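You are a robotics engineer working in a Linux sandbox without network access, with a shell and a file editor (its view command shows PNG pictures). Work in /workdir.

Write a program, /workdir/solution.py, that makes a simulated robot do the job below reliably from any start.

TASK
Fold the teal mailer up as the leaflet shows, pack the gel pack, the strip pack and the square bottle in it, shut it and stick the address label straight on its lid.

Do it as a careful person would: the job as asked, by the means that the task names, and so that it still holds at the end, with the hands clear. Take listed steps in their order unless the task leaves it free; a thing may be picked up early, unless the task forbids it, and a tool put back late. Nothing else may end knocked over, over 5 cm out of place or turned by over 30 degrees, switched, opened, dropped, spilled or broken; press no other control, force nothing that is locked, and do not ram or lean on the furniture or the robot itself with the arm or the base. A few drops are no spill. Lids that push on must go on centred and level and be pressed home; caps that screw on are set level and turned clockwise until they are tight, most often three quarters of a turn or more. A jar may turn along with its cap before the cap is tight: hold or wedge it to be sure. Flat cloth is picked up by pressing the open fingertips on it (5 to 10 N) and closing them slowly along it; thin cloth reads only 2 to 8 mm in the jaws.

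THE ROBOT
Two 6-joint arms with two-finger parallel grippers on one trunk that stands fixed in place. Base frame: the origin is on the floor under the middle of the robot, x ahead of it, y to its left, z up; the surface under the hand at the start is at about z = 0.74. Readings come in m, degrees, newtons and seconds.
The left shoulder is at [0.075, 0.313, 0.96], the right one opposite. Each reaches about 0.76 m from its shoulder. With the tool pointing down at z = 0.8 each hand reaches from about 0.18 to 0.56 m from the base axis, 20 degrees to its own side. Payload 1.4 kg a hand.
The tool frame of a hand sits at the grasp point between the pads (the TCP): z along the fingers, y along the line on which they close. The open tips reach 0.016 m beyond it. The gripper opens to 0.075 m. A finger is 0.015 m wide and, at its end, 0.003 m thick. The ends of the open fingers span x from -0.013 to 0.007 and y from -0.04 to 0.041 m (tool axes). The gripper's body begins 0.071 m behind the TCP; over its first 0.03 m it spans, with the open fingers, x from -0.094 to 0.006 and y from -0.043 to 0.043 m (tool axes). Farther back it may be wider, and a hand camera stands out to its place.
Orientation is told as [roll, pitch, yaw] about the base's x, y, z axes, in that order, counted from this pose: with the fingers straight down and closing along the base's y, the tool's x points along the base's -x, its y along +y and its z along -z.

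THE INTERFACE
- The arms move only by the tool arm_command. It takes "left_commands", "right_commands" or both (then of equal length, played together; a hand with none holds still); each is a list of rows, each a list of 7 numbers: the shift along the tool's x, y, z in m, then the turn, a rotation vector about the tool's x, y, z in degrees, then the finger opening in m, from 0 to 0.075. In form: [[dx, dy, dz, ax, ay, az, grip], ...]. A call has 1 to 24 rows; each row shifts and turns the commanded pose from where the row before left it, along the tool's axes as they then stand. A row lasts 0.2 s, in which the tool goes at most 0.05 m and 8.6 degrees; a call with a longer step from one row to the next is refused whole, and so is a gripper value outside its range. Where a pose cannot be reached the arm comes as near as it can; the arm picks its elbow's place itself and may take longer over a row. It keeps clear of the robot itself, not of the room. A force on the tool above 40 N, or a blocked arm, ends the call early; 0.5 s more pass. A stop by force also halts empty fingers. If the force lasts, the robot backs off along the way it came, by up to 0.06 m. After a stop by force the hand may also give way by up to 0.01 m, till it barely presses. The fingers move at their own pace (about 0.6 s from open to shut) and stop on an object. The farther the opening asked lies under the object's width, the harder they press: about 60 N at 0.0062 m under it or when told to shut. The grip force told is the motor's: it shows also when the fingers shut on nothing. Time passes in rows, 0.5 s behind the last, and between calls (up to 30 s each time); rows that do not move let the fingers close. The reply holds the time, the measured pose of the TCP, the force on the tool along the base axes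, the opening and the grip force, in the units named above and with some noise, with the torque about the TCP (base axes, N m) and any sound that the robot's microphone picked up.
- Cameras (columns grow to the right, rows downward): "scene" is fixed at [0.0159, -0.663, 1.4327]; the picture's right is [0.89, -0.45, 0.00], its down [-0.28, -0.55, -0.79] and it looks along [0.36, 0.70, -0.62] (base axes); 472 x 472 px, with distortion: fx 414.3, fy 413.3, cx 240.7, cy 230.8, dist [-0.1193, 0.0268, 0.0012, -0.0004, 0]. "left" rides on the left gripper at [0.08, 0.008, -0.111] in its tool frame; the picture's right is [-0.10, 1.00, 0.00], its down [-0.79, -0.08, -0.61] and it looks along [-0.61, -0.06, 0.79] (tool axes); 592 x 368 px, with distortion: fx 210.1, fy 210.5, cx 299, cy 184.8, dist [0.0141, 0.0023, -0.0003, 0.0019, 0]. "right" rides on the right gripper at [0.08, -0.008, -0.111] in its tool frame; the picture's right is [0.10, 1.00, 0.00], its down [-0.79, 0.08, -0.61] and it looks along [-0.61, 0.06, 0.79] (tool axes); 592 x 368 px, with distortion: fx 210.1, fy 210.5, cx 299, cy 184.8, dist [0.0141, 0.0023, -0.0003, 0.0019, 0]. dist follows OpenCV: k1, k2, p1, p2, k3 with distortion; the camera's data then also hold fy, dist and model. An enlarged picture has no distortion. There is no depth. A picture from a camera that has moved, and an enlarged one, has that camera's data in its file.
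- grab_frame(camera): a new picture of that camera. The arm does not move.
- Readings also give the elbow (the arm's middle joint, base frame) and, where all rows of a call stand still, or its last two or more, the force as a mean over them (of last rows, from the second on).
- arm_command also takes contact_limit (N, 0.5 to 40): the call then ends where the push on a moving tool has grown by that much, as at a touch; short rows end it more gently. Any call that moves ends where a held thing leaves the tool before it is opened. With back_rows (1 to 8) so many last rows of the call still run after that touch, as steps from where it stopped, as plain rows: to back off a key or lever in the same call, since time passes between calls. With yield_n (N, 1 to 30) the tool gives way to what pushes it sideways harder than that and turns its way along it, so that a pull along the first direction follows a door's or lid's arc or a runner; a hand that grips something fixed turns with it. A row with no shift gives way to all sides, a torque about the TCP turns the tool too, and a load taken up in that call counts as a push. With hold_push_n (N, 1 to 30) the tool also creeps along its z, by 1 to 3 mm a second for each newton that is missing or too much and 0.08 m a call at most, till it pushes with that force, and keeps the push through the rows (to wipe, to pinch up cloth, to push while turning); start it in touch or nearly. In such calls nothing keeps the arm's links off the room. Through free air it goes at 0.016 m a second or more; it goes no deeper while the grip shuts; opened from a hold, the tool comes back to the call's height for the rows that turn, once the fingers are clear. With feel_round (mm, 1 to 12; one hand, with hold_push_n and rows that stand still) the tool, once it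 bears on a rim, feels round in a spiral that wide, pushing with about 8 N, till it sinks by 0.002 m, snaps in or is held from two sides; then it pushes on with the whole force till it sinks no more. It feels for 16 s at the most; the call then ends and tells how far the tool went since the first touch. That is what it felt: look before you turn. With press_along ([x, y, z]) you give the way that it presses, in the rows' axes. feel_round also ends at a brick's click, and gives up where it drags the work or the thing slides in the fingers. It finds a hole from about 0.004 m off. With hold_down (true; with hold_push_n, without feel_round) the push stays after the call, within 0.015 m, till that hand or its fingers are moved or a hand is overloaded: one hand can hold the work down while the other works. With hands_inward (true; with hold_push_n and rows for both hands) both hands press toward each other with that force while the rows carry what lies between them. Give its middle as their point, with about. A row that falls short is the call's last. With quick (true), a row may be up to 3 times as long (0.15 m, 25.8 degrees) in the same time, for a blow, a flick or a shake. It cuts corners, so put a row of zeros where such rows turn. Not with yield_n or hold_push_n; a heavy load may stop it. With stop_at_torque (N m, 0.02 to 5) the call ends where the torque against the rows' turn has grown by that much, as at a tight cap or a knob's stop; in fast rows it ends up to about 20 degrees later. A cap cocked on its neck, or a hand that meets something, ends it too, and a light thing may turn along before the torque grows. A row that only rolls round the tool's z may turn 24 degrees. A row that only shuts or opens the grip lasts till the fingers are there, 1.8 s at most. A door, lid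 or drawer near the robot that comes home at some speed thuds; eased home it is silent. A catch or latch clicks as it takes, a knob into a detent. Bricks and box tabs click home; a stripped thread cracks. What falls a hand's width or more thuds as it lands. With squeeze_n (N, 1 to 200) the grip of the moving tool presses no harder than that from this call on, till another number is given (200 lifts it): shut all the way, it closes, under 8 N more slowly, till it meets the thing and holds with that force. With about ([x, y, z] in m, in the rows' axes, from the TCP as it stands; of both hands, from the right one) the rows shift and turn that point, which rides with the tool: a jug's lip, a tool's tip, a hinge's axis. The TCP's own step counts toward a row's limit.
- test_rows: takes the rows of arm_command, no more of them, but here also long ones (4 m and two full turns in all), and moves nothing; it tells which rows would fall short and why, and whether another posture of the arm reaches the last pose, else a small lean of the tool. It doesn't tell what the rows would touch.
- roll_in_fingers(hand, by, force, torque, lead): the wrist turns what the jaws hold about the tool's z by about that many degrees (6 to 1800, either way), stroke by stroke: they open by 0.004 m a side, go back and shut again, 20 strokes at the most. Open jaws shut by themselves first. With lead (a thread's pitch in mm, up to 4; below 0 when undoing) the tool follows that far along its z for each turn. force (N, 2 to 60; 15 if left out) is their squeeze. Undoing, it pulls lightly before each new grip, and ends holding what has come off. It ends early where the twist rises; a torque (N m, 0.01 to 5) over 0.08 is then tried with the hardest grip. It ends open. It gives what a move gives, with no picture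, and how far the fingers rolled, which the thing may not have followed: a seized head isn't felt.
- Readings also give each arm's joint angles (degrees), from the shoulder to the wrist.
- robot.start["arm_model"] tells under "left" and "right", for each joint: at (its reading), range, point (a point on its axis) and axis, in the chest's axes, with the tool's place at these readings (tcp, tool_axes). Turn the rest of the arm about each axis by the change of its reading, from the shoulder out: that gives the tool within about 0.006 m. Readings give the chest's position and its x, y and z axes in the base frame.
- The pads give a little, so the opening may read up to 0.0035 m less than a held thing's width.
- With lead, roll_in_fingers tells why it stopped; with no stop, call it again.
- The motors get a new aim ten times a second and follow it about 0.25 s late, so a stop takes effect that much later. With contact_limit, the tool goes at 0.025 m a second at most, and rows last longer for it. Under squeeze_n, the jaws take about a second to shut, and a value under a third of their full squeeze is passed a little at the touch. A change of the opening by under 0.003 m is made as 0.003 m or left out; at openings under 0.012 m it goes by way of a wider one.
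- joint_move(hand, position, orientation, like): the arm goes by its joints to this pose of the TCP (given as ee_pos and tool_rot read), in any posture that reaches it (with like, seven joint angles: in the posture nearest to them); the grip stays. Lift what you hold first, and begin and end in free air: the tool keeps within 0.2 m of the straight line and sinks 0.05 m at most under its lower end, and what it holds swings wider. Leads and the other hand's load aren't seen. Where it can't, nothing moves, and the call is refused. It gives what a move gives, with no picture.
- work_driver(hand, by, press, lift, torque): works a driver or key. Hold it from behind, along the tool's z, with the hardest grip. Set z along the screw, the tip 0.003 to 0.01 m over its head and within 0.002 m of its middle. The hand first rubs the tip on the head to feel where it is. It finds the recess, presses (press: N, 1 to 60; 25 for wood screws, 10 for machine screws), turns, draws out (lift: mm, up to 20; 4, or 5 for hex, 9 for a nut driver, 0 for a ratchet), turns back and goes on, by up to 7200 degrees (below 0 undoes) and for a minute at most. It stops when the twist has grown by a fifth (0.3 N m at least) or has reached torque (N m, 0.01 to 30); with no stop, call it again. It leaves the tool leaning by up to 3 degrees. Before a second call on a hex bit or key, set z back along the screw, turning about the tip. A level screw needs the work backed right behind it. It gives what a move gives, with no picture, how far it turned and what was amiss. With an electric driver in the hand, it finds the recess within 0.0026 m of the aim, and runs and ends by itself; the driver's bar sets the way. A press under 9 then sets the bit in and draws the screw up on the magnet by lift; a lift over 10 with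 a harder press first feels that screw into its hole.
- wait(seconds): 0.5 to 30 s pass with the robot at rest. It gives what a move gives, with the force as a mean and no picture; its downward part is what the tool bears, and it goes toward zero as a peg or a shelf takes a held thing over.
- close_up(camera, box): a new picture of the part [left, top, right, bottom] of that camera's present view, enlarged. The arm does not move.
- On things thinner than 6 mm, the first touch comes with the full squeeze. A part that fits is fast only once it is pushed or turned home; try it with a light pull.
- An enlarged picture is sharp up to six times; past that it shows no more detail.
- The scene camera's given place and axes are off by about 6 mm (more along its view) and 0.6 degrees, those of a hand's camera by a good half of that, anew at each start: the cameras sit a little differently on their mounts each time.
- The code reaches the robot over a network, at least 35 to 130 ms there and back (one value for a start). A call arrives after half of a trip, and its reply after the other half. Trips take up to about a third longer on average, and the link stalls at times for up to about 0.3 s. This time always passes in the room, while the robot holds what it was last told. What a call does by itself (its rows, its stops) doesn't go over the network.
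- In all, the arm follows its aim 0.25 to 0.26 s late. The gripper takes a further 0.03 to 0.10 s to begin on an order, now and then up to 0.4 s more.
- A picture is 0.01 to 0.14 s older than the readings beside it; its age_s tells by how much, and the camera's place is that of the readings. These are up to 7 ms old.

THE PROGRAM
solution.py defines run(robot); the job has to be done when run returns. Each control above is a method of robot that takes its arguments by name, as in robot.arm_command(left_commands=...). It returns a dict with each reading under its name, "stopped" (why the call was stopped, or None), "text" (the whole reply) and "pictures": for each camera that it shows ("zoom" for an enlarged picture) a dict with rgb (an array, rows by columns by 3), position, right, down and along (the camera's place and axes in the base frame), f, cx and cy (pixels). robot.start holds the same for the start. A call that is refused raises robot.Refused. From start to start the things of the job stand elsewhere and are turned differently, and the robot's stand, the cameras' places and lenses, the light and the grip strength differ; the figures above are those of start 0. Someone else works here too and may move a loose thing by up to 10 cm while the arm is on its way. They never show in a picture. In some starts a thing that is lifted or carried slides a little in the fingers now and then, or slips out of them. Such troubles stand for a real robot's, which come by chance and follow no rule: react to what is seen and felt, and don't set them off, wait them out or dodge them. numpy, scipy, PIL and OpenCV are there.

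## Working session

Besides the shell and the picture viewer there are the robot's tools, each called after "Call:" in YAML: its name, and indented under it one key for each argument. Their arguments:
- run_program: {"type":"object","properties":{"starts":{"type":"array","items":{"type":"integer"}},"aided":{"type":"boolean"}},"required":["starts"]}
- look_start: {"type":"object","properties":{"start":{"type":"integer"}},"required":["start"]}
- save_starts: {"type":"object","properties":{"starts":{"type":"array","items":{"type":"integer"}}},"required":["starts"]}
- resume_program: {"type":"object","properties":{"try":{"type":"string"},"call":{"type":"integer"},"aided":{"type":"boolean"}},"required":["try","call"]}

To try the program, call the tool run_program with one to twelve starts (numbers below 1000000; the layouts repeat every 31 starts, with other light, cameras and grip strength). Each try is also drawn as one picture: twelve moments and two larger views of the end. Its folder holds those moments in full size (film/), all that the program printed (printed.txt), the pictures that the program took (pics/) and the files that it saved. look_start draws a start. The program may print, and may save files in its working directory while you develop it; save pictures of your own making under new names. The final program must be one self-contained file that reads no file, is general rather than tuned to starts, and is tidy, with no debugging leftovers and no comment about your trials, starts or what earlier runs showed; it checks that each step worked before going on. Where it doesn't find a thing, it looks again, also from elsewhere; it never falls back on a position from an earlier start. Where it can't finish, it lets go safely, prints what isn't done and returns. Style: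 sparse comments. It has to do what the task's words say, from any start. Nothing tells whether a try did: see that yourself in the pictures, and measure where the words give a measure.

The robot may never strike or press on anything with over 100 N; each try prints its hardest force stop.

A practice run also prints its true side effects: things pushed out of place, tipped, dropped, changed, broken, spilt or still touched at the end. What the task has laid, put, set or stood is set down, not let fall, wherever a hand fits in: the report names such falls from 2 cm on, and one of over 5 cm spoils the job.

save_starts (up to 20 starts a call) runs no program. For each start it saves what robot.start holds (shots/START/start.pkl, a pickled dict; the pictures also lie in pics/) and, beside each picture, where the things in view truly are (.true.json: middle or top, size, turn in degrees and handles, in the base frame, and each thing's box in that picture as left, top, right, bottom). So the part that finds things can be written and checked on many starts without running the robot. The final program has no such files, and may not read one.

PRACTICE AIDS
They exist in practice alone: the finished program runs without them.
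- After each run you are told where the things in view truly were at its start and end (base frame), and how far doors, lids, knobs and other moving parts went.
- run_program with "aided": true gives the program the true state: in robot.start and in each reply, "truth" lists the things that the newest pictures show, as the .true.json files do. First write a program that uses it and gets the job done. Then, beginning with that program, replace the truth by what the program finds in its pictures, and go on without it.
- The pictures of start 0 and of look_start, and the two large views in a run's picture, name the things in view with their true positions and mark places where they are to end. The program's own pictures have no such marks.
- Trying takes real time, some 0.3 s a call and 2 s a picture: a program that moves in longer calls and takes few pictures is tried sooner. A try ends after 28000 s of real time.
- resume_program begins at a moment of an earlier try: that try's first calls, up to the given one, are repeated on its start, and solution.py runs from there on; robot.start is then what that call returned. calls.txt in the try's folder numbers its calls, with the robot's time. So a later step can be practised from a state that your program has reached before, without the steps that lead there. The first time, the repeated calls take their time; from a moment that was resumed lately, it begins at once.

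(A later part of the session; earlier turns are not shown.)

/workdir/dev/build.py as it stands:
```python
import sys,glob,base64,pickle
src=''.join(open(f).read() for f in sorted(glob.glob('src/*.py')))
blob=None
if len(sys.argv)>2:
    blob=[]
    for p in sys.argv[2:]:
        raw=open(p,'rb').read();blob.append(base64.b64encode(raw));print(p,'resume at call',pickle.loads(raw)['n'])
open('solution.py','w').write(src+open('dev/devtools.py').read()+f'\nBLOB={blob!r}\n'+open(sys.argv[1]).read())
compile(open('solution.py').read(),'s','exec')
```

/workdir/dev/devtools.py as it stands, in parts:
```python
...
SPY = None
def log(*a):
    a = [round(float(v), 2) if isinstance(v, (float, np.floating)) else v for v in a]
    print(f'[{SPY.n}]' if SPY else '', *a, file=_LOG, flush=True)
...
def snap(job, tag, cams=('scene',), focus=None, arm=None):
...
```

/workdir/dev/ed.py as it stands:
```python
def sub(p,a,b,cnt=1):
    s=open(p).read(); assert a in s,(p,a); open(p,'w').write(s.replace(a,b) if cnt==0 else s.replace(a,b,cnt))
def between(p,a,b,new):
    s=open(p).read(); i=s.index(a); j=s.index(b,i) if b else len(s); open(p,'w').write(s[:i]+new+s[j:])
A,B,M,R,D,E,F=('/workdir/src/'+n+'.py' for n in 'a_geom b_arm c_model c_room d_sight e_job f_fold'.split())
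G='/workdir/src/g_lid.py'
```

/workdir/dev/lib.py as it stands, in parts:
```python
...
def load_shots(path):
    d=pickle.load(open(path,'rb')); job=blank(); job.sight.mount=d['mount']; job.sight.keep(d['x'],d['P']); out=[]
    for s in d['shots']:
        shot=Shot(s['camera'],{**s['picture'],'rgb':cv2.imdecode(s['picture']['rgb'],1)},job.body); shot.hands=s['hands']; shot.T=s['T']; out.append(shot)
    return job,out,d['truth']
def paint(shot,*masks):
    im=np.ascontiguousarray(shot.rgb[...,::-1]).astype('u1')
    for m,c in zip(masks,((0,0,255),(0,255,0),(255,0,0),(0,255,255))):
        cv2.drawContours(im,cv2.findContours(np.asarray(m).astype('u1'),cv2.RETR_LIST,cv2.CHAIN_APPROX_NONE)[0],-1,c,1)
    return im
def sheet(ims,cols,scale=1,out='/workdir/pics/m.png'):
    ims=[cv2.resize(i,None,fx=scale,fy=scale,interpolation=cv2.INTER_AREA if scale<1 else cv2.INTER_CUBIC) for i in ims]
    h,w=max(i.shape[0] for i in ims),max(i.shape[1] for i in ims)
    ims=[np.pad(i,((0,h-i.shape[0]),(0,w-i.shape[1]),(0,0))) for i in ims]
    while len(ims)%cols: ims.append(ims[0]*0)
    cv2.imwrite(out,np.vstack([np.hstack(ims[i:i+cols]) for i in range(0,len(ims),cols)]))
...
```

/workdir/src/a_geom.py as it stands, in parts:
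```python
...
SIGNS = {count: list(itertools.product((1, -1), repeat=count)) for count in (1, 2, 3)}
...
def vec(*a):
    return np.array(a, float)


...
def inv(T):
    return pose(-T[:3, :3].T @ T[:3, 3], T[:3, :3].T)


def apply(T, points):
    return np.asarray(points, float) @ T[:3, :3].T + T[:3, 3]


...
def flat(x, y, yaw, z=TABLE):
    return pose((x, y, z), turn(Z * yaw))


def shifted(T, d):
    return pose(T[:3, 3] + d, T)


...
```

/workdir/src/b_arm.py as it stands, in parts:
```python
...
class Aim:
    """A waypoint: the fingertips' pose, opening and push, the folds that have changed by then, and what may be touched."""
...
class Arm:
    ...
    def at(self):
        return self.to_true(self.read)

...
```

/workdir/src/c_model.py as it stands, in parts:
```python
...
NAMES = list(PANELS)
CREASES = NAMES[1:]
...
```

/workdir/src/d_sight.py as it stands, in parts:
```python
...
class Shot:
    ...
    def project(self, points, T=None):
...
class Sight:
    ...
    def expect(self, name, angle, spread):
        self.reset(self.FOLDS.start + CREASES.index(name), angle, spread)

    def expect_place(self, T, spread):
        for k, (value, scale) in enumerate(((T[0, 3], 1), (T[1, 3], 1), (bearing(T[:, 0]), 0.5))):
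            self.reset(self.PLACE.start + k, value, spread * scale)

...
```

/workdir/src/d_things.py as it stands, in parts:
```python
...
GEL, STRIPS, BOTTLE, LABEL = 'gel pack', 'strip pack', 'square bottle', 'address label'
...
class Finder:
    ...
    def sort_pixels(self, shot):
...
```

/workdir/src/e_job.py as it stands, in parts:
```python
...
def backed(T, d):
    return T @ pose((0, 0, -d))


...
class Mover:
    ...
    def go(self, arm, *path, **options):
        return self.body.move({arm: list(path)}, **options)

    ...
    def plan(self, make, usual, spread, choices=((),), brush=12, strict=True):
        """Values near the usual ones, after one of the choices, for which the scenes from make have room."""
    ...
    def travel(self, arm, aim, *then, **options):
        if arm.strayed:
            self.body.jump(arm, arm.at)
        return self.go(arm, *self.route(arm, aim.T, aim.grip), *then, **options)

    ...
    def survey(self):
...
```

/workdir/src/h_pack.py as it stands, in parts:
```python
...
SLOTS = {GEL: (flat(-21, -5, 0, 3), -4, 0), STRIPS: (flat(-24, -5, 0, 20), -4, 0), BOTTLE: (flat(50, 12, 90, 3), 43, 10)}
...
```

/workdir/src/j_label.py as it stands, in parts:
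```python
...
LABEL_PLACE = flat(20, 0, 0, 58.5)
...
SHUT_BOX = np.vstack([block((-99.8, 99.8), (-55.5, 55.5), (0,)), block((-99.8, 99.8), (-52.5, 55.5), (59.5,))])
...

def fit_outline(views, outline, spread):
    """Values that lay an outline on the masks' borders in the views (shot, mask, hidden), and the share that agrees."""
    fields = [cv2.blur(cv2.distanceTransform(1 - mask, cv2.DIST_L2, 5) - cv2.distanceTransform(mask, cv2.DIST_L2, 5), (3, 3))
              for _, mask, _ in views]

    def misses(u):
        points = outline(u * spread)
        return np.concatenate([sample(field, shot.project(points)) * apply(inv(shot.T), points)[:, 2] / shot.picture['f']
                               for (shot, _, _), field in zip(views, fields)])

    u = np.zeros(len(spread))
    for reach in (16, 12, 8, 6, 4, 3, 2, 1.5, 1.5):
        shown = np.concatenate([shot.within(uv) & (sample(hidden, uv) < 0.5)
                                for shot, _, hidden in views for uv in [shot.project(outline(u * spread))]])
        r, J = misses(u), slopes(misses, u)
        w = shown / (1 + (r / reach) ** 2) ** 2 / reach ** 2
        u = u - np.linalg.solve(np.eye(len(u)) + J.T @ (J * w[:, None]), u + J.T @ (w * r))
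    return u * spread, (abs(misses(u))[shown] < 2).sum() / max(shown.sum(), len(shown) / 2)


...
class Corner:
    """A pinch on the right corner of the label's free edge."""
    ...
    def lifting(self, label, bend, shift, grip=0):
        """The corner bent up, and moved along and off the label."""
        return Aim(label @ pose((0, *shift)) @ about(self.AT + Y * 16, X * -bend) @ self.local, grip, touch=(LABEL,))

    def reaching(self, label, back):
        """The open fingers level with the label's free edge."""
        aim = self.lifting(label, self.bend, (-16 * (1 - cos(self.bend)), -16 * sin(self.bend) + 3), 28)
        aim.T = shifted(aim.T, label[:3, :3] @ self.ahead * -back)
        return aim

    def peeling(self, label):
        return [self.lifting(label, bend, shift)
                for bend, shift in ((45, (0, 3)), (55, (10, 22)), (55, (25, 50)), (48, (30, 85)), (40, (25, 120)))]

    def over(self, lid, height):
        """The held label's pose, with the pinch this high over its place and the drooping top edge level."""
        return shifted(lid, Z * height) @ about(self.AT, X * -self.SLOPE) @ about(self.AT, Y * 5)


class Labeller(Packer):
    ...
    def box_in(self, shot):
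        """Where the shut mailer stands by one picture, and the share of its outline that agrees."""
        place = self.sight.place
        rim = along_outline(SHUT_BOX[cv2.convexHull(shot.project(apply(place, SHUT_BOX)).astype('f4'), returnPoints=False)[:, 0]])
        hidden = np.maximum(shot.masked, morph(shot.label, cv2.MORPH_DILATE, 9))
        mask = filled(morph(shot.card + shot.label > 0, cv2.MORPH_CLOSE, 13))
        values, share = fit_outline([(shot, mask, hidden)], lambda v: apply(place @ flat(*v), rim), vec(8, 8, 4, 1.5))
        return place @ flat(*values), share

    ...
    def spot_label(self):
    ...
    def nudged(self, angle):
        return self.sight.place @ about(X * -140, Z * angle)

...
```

View /workdir/pics/m.png

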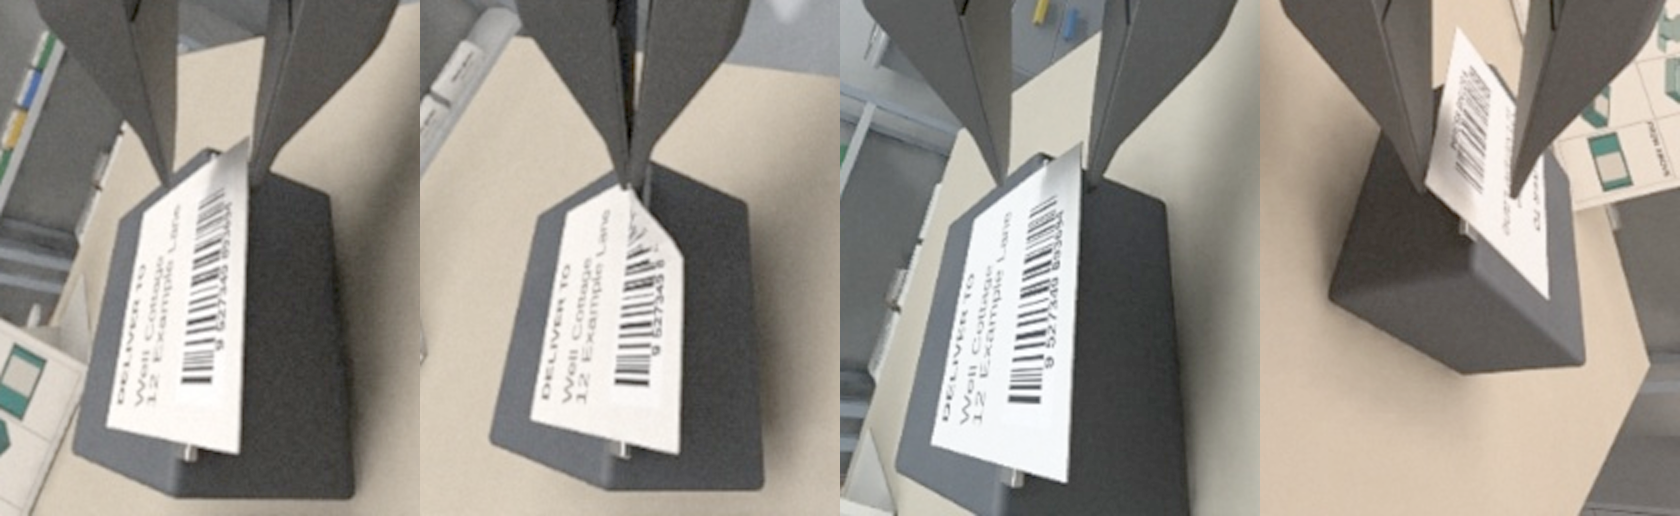

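```bash
cd /workdir; ls runs/097_start87/shots*watch*; rm -f pics/m.png; cat > /tmp/t.py <<'P'
exec(open('/workdir/dev/lib.py').read())
import glob
ims=[]
for f in sorted(glob.glob('runs/097_start87/shots*watch*'))[-4:]:
    job,shots,truth=load_shots(f); shot=shots[0]
    job.finder.sort_pixels(shot)
    im=paint(shot,shot.masked>0.5,shot.card>0.5)
    for p in shot.project(apply(job.sight.place,SHUT_BOX)): cv2.circle(im,tuple(int(v) for v in p),4,(0,255,255),-1)
    ims.append(im)
sheet(ims,2,1)
P
python3 /tmp/t.py; sed -n '/^class Shot/,/^class Sight/p' src/d_sight.py; sed -n '/def sort_pixels/,/def free_table/p' src/d_things.py
```

```text
runs/097_start87/shots_524_watch.pkl
runs/097_start87/shots_526_watch.pkl
runs/097_start87/shots_533_watch.pkl
runs/097_start87/shots_535_watch.pkl
runs/097_start87/shots_549_watch.pkl
runs/097_start87/shots_553_watch.pkl
runs/097_start87/shots_557_watch.pkl
class Shot:
    def __init__(self, camera, picture, body):
        self.camera, self.picture = camera, picture
        self.rgb = np.asarray(picture['rgb'], 'f4')
        r, g, b = cv2.split(self.rgb)
        self.teal = g - r - np.maximum(0, b - g)
        self.light = (r + g + b) / 3
        self.card = (cv2.blur(self.teal, (3, 3)) > 0.2 * cv2.blur(g, (3, 3)) + 3).astype('f4')
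        self.vote = self.card - ((r > 1.1 * b) & (self.light > 80))
        self.given = given_pose(picture)
        self.hands = {arm.name: (arm.read, arm.width) for arm in (body.left, body.right)}
        self.T = self.given

    def project(self, points, T=None):
        c = self.picture
        d = apply(inv(self.T if T is None else T), points)
        z = np.maximum(d[..., 2], 1)
        x, y = d[..., 0] / z, d[..., 1] / z
        k1, k2, p1, p2, _ = c.get('dist', [0] * 5)
        r2 = np.minimum(x * x + y * y, 3.5)
        g = 1 + k1 * r2 + k2 * r2 * r2
        return np.stack([c['f'] * (x * g + 2 * p1 * x * y + p2 * (r2 + 2 * np.minimum(x * x, 4))) + c['cx'],
                         c.get('fy', c['f']) * (y * g + p1 * (r2 + 2 * np.minimum(y * y, 4)) + 2 * p2 * x * y)
                         + c['cy']], -1)

    def rays(self, uv):
        c = self.picture
        K = np.array([[c['f'], 0, c['cx']], [0, c.get('fy', c['f']), c['cy']], [0, 0, 1]])
        xy = cv2.undistortPoints(np.asarray(uv, float).reshape(-1, 1, 2), K, np.array(c.get('dist', [0.0] * 5)))[:, 0]
        return np.c_[xy, np.ones(len(xy))] @ self.T[:3, :3].T

    def on_level(self, uv, z):
        d = self.rays(uv)
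        return self.T[:3, 3] + d * ((z - self.T[2, 3]) / d[:, 2:])

    def covered(self, placed):
        mask = np.zeros(self.teal.shape, 'u1')
        for name, T in zip(NAMES, placed):
            corners = apply(T, PANELS[name][3])
            if apply(inv(self.T), corners)[:, 2].min() > 20:
                cv2.fillConvexPoly(mask, np.round(self.project(corners)).astype('i4'), 1)
        return mask

    def overlap(self, place, folds):
        """How well the mailer, placed and folded like this, would cover the teal in the picture and not the table."""
        mask = self.covered([place @ T for T in frames(folds).values()])
        return (self.vote * mask).sum() / max(self.card.sum(), 0.05 * mask.size)

    def within(self, uv, border=4):
        h, w = self.teal.shape
        return (uv[..., 0] > border) & (uv[..., 0] < w - border) & (uv[..., 1] > border) & (uv[..., 1] < h - border)


def through_card(eye, points, placed, own):
    """Which points are hidden from the eye by another panel."""
    hidden = np.zeros(len(points), bool)
    for k, name in enumerate(NAMES):
        back = inv(placed[k])
        e, p = apply(back, eye), apply(back, points)
        t = (HALF - e[2]) / (p[:, 2] - e[2] + 1e-9)
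        hit = e[:2] + t[:, None] * (p - e)[:, :2]
        corners = PANELS[name][3][:, :2]
        along = unit(np.roll(corners, -1, 0) - corners)
        normal = np.c_[along[:, 1], -along[:, 0]]
        inside = (hit @ normal.T - (corners * normal).sum(1)).max(1) < 2
        hidden |= inside & (t > 0) & (t < 1) & (own != k)
    return hidden


class Sight:
    def sort_pixels(self, shot):
        shot.T = self.sight.camera_of(shot, self.sight.x)
        shot.masked = self.sight.hand_mask(shot, 9)
        rgb = cv2.blur(shot.rgb, (3, 3)) + 6
        uv = np.mgrid[4:rgb.shape[1]:8, 4:rgb.shape[0]:8].reshape(2, -1).T
        (x, y, _), (r, g, b) = shot.on_level(uv, TABLE).T, rgb[uv[:, 1], uv[:, 0]].T
        bare = (shot.rays(uv)[:, 2] < 0) & (abs(x - 500) < 150) & (abs(y) < 550) & (r > 1.1 * b) & (b > 0.55 * r) & (g > 80)
        if bare.sum() > 150 or shot.camera not in self.tints and bare.any():
            self.tints[shot.camera] = np.median(np.c_[r, g, b][bare], 0)
        r, g, b = cv2.split(np.log(rgb / self.tints.get(shot.camera, (190, 175, 150))).astype('f4'))
        table = (abs(b - r) < 0.11) & (abs(b - g) < 0.11) & (g > -0.8)
        teal = (g - r > 0.45) & (b - g < 0.38)
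        shot.kinds = {'table': morph(table, cv2.MORPH_OPEN, 5), 'thing': morph(morph(~(table | teal), cv2.MORPH_CLOSE, 3), cv2.MORPH_OPEN, 5),
                      'blue': (b - g > 0.38) & (b - r > 0.55), 'yellow': g - b > 0.2, 'dark': (g < -0.7) & ~teal,
                      'white': morph(morph((b - r > 0.11) & (g - r < 0.3) & (g > -0.3), cv2.MORPH_OPEN, 3),
                                     cv2.MORPH_CLOSE, 9)}
        shot.kinds.update({'not card': ~teal, 'not card or blue': ~teal & (b - r < 0.4)})

    def from_above(self, shots, height, *kinds):
        """For each kind of pixel, how much of it the pictures show at the cells of a level."""
        sums, total = np.zeros((len(kinds), *GRID.shape[:2]), 'f4'), 1e-12
        for shot in shots:
            uv, ray = shot.project(GRID + Z * height), shot.T[:3, 3] - GRID - Z * height
            weight = shot.within(uv) * (1 - sample(shot.masked, uv)) * ray[..., 2] ** 2 / (ray ** 2).sum(2) ** 2
            sums += [weight * sample(shot.kinds[kind].astype('f4'), uv) for kind in kinds]
            total = total + weight
        return sums / total

    def search(self, name, shots, allowed, known):
        """How well the thing shows at its best place among the allowed cells, and that place."""
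        filling, colour, part, share = LOOKS[name]
        low = FEEDER_TOP if name == LABEL else 0
        filled, coloured = self.from_above(shots, low + 0.7 * SIZES[name][2], filling, colour)
        if name != LABEL:
            filled *= self.free
        for other, place in known.items():
            if other != name:
                near = (abs(apply(inv(place), GRID)[..., :2]) < SIZES[other][:2] / 2 + 2).all(2)
                filled[near] = coloured[near] = 0

        def scores(yaw):
            inner, outer = ([corners_of(name, margin)] for margin in (6, 14))
            rim = stencil(outer, yaw)
            hole = stencil(inner, yaw)
            rim -= np.pad(hole, (len(rim) - len(hole)) // 2)
            return (allowed * mean_under(filled, stencil([corners_of(name, -3)], yaw)) * (1 - mean_under(filled, rim))
                    * np.minimum(1, mean_under(coloured, stencil([part], yaw)) / share))

        score, place = best_place(scores, 10)
        return score, shifted(place, Z * low)

    def cover(self, shots, values, points):
        """The sum of the values within the outline of these points, over all pictures."""
        total = 0
        for shot, value in zip(shots, values):
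            mask, uv = np.zeros(value.shape, 'u1'), np.clip(shot.project(points), -2000, 2000)
            cv2.fillConvexPoly(mask, cv2.convexHull((uv * 16).astype('i4')), 1, shift=4)
            total += cv2.mean(value, mask)[0] * cv2.countNonZero(mask)
        return total

    def refine(self, name, shots, place, free=(0, 1, 5), kind=None):
        """Moves the thing's outlines onto its pixels, by these of its shifts and turns."""
        values = [(2 * shot.kinds[kind or LOOKS[name][0]] - 1) * (1 - shot.masked) for shot in shots]

        def moved(offsets):
            x = np.zeros(6)
            x[list(free)] = offsets
            return place @ pose(x[:3], turn(x[3:]))

        def score(offsets):
            return sum(self.cover(shots, values, apply(moved(offsets), points)) for points in shape_of(name))

        place = moved(climb(score, len(free)))
        if name == LABEL:
            values = [(2 * (shot.kinds['dark'] | shot.kinds['white']) - 1) * (1 - shot.masked) for shot in shots]
            return max((place @ flat(0, 0, 90 * k, 0) for k in range(4)), key=lambda T: self.cover(shots, values, apply(T, FEEDER)))
        return place

    def free_table(self, shots):
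```

View /workdir/pics/m.png

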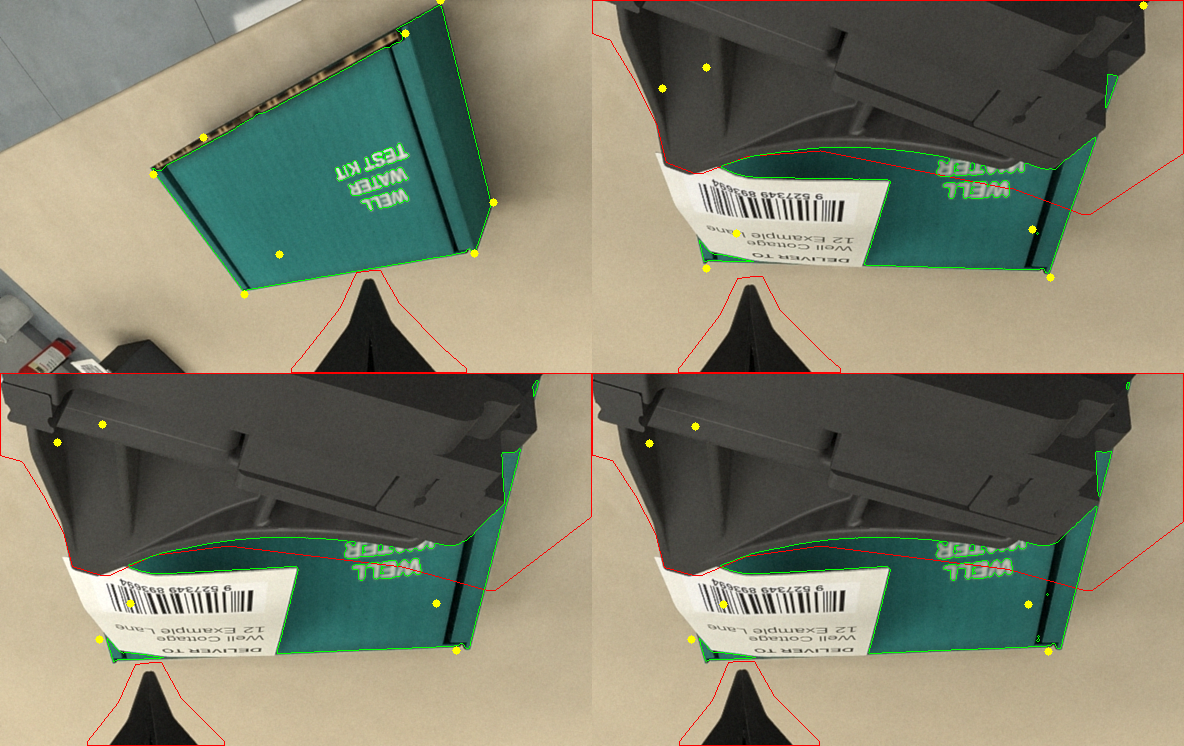

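```bash
cd /workdir; cat dev/devtools.py | cut -c1-260; cat exp/e56.py; ls exp | sort -V | tail -3
```

```text
import pickle, time, traceback
np.set_printoptions(precision=1, suppress=True, linewidth=200)
_LOG = open('log.txt', 'w')
class Spy:
    def __init__(self, robot):
        self.r = robot; self.start = robot.start; self.Refused = robot.Refused; self.n = 0; self.base = 0; self.truth = {}; self.last = robot.start
        self.take(robot.start)
    def take(self, r):
        self.fresh = {t['name']: t for t in r.get('truth', [])}
        self.truth.update(self.fresh)
    def __getattr__(self, name):
        def call(**k):
            self.n += 1
            r = getattr(self.r, name)(**k)
            self.take(r)
            if 'clock' in r: self.last = r
            odd = [l for l in r['text'].split('\n') if not l.startswith(('left_', 'right_', 'chest', 'clock', 'right joints', 'left joints')) and 'times; it has' not in l and 'stops so far' not in l and l.strip()]
            if (odd or r['stopped']) and name not in ('grab_frame',): log('   !', name, (r['stopped'] or '')[:70], [o[:150] for o in odd if not o.startswith('stopped')])
            return r
        return call
SPY = None
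def log(*a):
    a = [round(float(v), 2) if isinstance(v, (float, np.floating)) else v for v in a]
    print(f'[{SPY.n}]' if SPY else '', *a, file=_LOG, flush=True)
SHORT = {'teal mailer ' + k: v for k, v in {'front wall': 'front', 'back wall': 'back', 'lid': 'lid', 'tuck flap': 'flap'}.items()}
for _s, _n in ((1, 'right'), (-1, 'left')):
    for _k, _v in {'front ear': 'front ear', 'back ear': 'back ear', 'lid wing': 'wing', 'outer wall': 'outer', 'wall top': 'top', 'inner wall': 'inner'}.items():
        SHORT[f'teal mailer {_n} {_k}'] = (_v, _s)
def nm(n): return n if isinstance(n, str) else {'front ear': 'fe', 'back ear': 'be', 'wing': 'w', 'outer': 'o', 'top': 't', 'inner': 'i'}[n[0]] + 'LR'[n[1] > 0]
def true_folds(fresh=True): return {SHORT[k]: t['now'] for k, t in (SPY.fresh if fresh else SPY.truth).items() if k in SHORT}
def truth_line():
    m = SPY.truth.get('teal mailer')
    if not m: return ''
    return f"{m['centre']} {m['yaw']} t{m['tilt']} " + ' '.join(f'{nm(k)}={v:.0f}' for k, v in true_folds().items() if abs(v) > .5)
def state(job, arm):
    B = inv(job.sight.place)
    return f"{arm.name[0]} at {apply(B, arm.at[:3, 3])} goal {apply(B, arm.goal[:3, 3])} F {B[:3, :3] @ arm.force} w {arm.width:.1f}"
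def snap(job, tag, cams=('scene',), focus=None, arm=None):
    got = {}
    for cam in cams:
        if cam == 'scene':
            c, r = focus or ((0, 40, 40), 170)
            shot = job.sight.zoom('scene', apply(job.sight.place, vec(*c) + r * np.vstack([np.eye(3), -np.eye(3)]) * (1, 1, .6)), 0)
        else: shot = job.sight.shoot(cam)
        got.update(SPY.fresh)
        im = np.ascontiguousarray(shot.rgb[..., ::-1]).astype('u1')
        if cam != 'scene': im = np.ascontiguousarray(im[::-1, ::-1])
        cv2.imwrite(f's{SPY.n:03d}_{tag}.jpg', im)
    SPY.fresh = got
    log(tag, truth_line(), '|', state(job, arm) if arm else '')
def save(job, tag):
    d = {k: v for k, v in vars(job).items() if k not in ('robot', 'body', 'left', 'right', 'sight', 'cards', 'finder')}
    d = {k: ('Pinch', v.name, v.flip, v.along, v.radius, v.slant) if isinstance(v, Pinch) else v for k, v in d.items()}
    pickle.dump(dict(n=SPY.n + SPY.base, job=d, finder=(job.finder.free, job.finder.tints), left=vars(job.left), right=vars(job.right), x=job.sight.x, P=job.sight.P, mount=job.sight.mount,
                     pictures={c: {**p, 'rgb': np.asarray(p['rgb']).shape} for c, p in SPY.start['pictures'].items()}), open(f'state_{tag}.pkl', 'wb'))
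    log('SAVED', tag)
def restore(blob):
    import base64
    r = SPY.wait(seconds=0.5)
    d = min((pickle.loads(base64.b64decode(b)) for b in blob), key=lambda d: sum(np.linalg.norm(Arm(n, r).read[:3, 3] - d[n]['read'][:3, 3]) for n in SIDE))
    SPY.base = d['n']
    SPY.start = {**r, 'pictures': {c: {**p, 'rgb': np.zeros(p['rgb'], 'u1')} for c, p in d['pictures'].items()}}
    job = Job(SPY)
    vars(job).update({k: Pinch(*v[1:]) if isinstance(v, tuple) and v[:1] == ('Pinch',) else v for k, v in d['job'].items()}); vars(job.left).update(d['left']); vars(job.right).update(d['right'])
    job.finder.free, job.finder.tints = d.get('finder', (True, {}))
    job.sight.mount = d['mount']; job.sight.keep(d['x'], d['P']); job.body.note(r)
    return job
def run(robot):
    global SPY
    SPY = Spy(robot); t0 = time.time()
    try:
        experiment(restore(BLOB) if BLOB else Job(SPY))
    except Exception:
        log(traceback.format_exc()); print('EXC')
    log('real', time.time() - t0, 'cpu', time.process_time())
import os
START = int(os.getcwd().split('start')[-1]) if 'start' in os.getcwd() else 0
def ang(*names): f = true_folds(); return ','.join(f'{f[n]:.0f}' if n in f else '?' for n in names)
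def tf(name): return true_folds(False).get(name, 0)
def sync(job, place=True, cam='scene'):
    """take the folds (and the place if it has moved) from the truth"""
    for k, v in true_folds(False).items(): job.sight.expect(k, v, 3)
    m = SPY.truth['teal mailer']; T = flat(m['centre'][0] * 1000, m['centre'][1] * 1000, m['yaw'])
    d = inv(job.sight.place) @ T
    if np.linalg.norm(d[:2, 3]) > 4 or abs(bearing(d[:, 0])) > 1.6: job.sight.expect_place(T, 3); log('moved', d[:2, 3], bearing(d[:, 0]))
def wrench(job, arm):
    q = inverse(arm.side, arm.read)[0]; given = inverse(arm.side, arm.sent)[0] - q
    tau = (given - FRICTION * arm.slack) * STIFFNESS
    W = np.array([rotvec(forward(arm.side, q + d) @ inv(forward(arm.side, q))) for d in np.eye(6) / 100]) * 100
    s = np.linalg.lstsq(np.c_[levers(arm.side, q), W * 100] / (STIFFNESS * FRICTION)[:, None], tau / (STIFFNESS * FRICTION), rcond=0.02)[0]
    B = job.sight.place[:3, :3].T
    return f"F{B @ s[:3]} M{(B @ s[3:] * 10).round()}cNm ft{(B @ SPY.last[arm.name + '_ft_torque'] * 100).round()} dR{B @ rotvec(arm.goal @ inv(arm.at))} dp{B @ (arm.goal - arm.at)[:3, 3]} w{arm.width:.1f}"
def look(job, cam, spread=6):
    S = job.sight; shot = S.shoot(cam); old = S.place
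    for k, v in true_folds(False).items(): S.expect(k, v, 2)
    S.expect_place(S.place, spread); r = S.fit([shot], (14, 10, 6, 4, 3)); d = inv(old) @ S.place
    log('look', cam, r, d[:3, 3], bearing(d[:, 0]))
def true_things(job, edge):
    job.edge = edge
    for n, size in (('gel pack', (90, 48, 17)), ('strip pack', (85, 36, 17)), ('square bottle', (85, 30, 30))):
        t = SPY.truth.get(n)
        if t: job.things[n] = solid(pose(np.array(t['centre']) * 1000, turn(Z * t['yaw'])), size)
    t = SPY.truth['address label']; T = pose(np.array(t['centre']) * 1000, turn(Z * t['yaw']))
    job.things['feeder'] = solid(T @ pose((0, 25, -37)), (120, 143, 75), 15)
def err(job):
    if 'teal mailer' not in SPY.truth: return ''
    m = SPY.truth['teal mailer']; d = inv(flat(m['centre'][0] * 1000, m['centre'][1] * 1000, m['yaw'])) @ job.sight.place
    f = job.sight.folds
    return f"err {d[:3, 3]} {bearing(d[:, 0]):.1f} " + ' '.join(f'{nm(k)}={v:.0f}({f[k] - v:+.0f})' for k, v in true_folds(False).items() if abs(v) > 3 or abs(f[k] - v) > 3)
def why(job, scenes):
    out = []; R = job.room(scenes); k = 0
    for i, scene in enumerate(scenes):
        parts = job.obstacles({k: v for aim in scene.values() for k, v in aim.folds.items()})
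        for arm, aim in scene.items():
            for c in np.nonzero(R[k] < job.ROOM * 0.6)[0]:
                what = ['reach', 'table', 'trunk', 'casing', 'finger', 'arms'][c]
                me = Posture(arm.side, aim.T, aim.grip)
                if c == 3: what += ':' + min((g, nm(n) if n in PANELS else str(n), w) for n, p in parts.items() for g, w in ((hand_gaps(aim.T, aim.grip, p)[0], ''), (me.link_gap(p), '*')))[1]
                if c == 4: what += ':' + min((hand_gaps(aim.T, aim.grip, p)[1], nm(n) if n in PANELS else str(n)) for n, p in parts.items() if n not in aim.touch)[1]
                if c == 0: what += str(inverse(arm.side, aim.T)[0].round())
                out.append(f'{i}{arm.name[0]}.{what}={R[k, c]:.0f}')
            k += 1
    return ' '.join(out[:8])
def off(name, place):
    t = SPY.truth.get(name)
    if place is None or not t: return ''
    return f"at {place[:3, 3] - Z * TABLE} off {place[:2, 3] - np.array(t['centre'][:2]) * 1000} {wrap(bearing(place[:, 0]) - t['yaw'], 360 if name == LABEL else 180):.1f}"
def keep_shots(job, tag, shots):
    out = [dict(camera=s.camera, picture={**s.picture, 'rgb': cv2.imencode('.png', np.asarray(s.picture['rgb']))[1]}, hands=s.hands, T=s.T) for s in shots]
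    pickle.dump(dict(shots=out, truth=dict(SPY.truth), x=job.sight.x, P=job.sight.P, mount=job.sight.mount), open(f'shots_{SPY.n:03d}_{tag}.pkl', 'wb'))
def label_truth(job):
    t, m = SPY.fresh.get('address label'), SPY.truth.get('teal mailer lid')
    if not t: return 'no label'
    b = SPY.truth['teal mailer']
    return f"TRUE label {t['centre']} {t['yaw']} t{t['tilt']} {t['foot_top_z']} lid {m['centre']} {m.get('yaw')} {m['now']} box {b['centre']} {b['yaw']}"
def tab(job, arm, s, tag):
    job.sight.shoot(arm.name); f = true_folds(False); o, t, i = (f.get((n, s), 0) for n in ('outer', 'top', 'inner'))
    B = inv(job.sight.place); T = sided(s, B @ arm.at)
    log('tab', tag, f'o{o:.1f} t{t:.1f} i{i:.1f} x{98.3 + 58 * cos(o) + 6.7 * cos(o + t) + 57 * cos(o + t + i):.2f}', 'at', T[:3, 3], f'roll {np.degrees(np.arcsin(T[0, 2])):.1f}', 'F', B[:3, :3] @ arm.force * (s, 1, 1), f'w{arm.width:.1f}', 'tilt', SPY.truth['
def in_box():
    m = SPY.truth['teal mailer']; B = inv(flat(m['centre'][0] * 1000, m['centre'][1] * 1000, m['yaw']))
    return ' '.join(f"{n[:3]}{apply(B, np.array(t['centre']) * 1000).round()}{wrap(t['yaw'] - m['yaw'], 90):.0f}" for n, t in SPY.fresh.items() if n in SLOTS)
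#END
def experiment(job):
    for n in SLOTS: job.things.pop(n, None)
    job.sight.expect_place(flat(max(job.edge + 50, 390), 0, -90), 1)
    for n in CREASES: job.sight.expect(n, {'top': 82, 'inner': 98}.get(n[0], 90), 1)
    job.stick_label()
e57.py
e58.py
e60.py
```

```bash
cd /workdir; python3 - <<'P'
exec(open('dev/ed.py').read())
J='/workdir/src/j_label.py'
sub(J,"def fit_outline(views, outline, spread):","def fit_outline(views, outline, spread, least_shown=0.5):")
sub(J,"max(shown.sum(), len(shown) / 2)","max(shown.sum(), least_shown * len(shown))")
sub(J,"vec(8, 8, 4, 1.5))","vec(8, 8, 4, 1.5), 0.25)")
P
cat > exp/e61.py <<'P'
def ft(n):
    t = SPY.truth.get(n); return f"{(np.array(t['centre']) * 1000).round()} {t['yaw']} t{t['tilt']}" + ('' if n in SPY.fresh else ' old') if t else '?'
def experiment(job):
    job.survey(); self = job
    for n in SLOTS: job.things.pop(n, None)
    job.sight.expect_place(flat(max(job.edge + 60, 410), 0, -82), 1)
    for n in CREASES: job.sight.expect(n, 90, 1)
    arm, label = self.right, self.spot_label()
    log({k: v for k, v in SPY.truth[LABEL].items()}, SPY.truth.get('label feeder'))
    def labelling(flip, slant, bend, angle=0):
        corner = Corner(flip, slant, bend)
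        laid = corner.over(self.nudged(abs(angle)) @ LABEL_PLACE, self.LAID) @ corner.local
        return [{arm: aim} for aim in (corner.reaching(label, 45), corner.reaching(label, 0), *corner.peeling(label)[-3::2],
                                       Aim(shifted(laid, Z * 80), 0), Aim(laid, 0, touch=NAMES),
                                       Aim(backed(laid, 35), 12, touch=NAMES))]
    corner = Corner(*self.plan(labelling, (5, 32, 1), (32, 12, 27), SIGNS[1], strict=False)[:3])
    def tell(tag):
        snap(self, tag, ('right',)); B = inv(label)
        log('P', tag, apply(B, arm.at[:3, 3]), 'F', B[:3, :3] @ arm.force, 'L', ft(LABEL), 'Fd', ft('label feeder'))
    self.travel(arm, corner.reaching(label, 45), rest=2)
    self.go(arm, corner.reaching(label, 0), speed=60, rest=2); tell('reached')
    self.go(arm, corner.lifting(label, corner.bend, (0, -3)), rest=3); tell('shut')
    for k, aim in enumerate(corner.peeling(label)):
        self.go(arm, aim, speed=30); tell(f'p{k}')
P
python3 dev/build.py exp/e61.py
```

```text
(no output)
```

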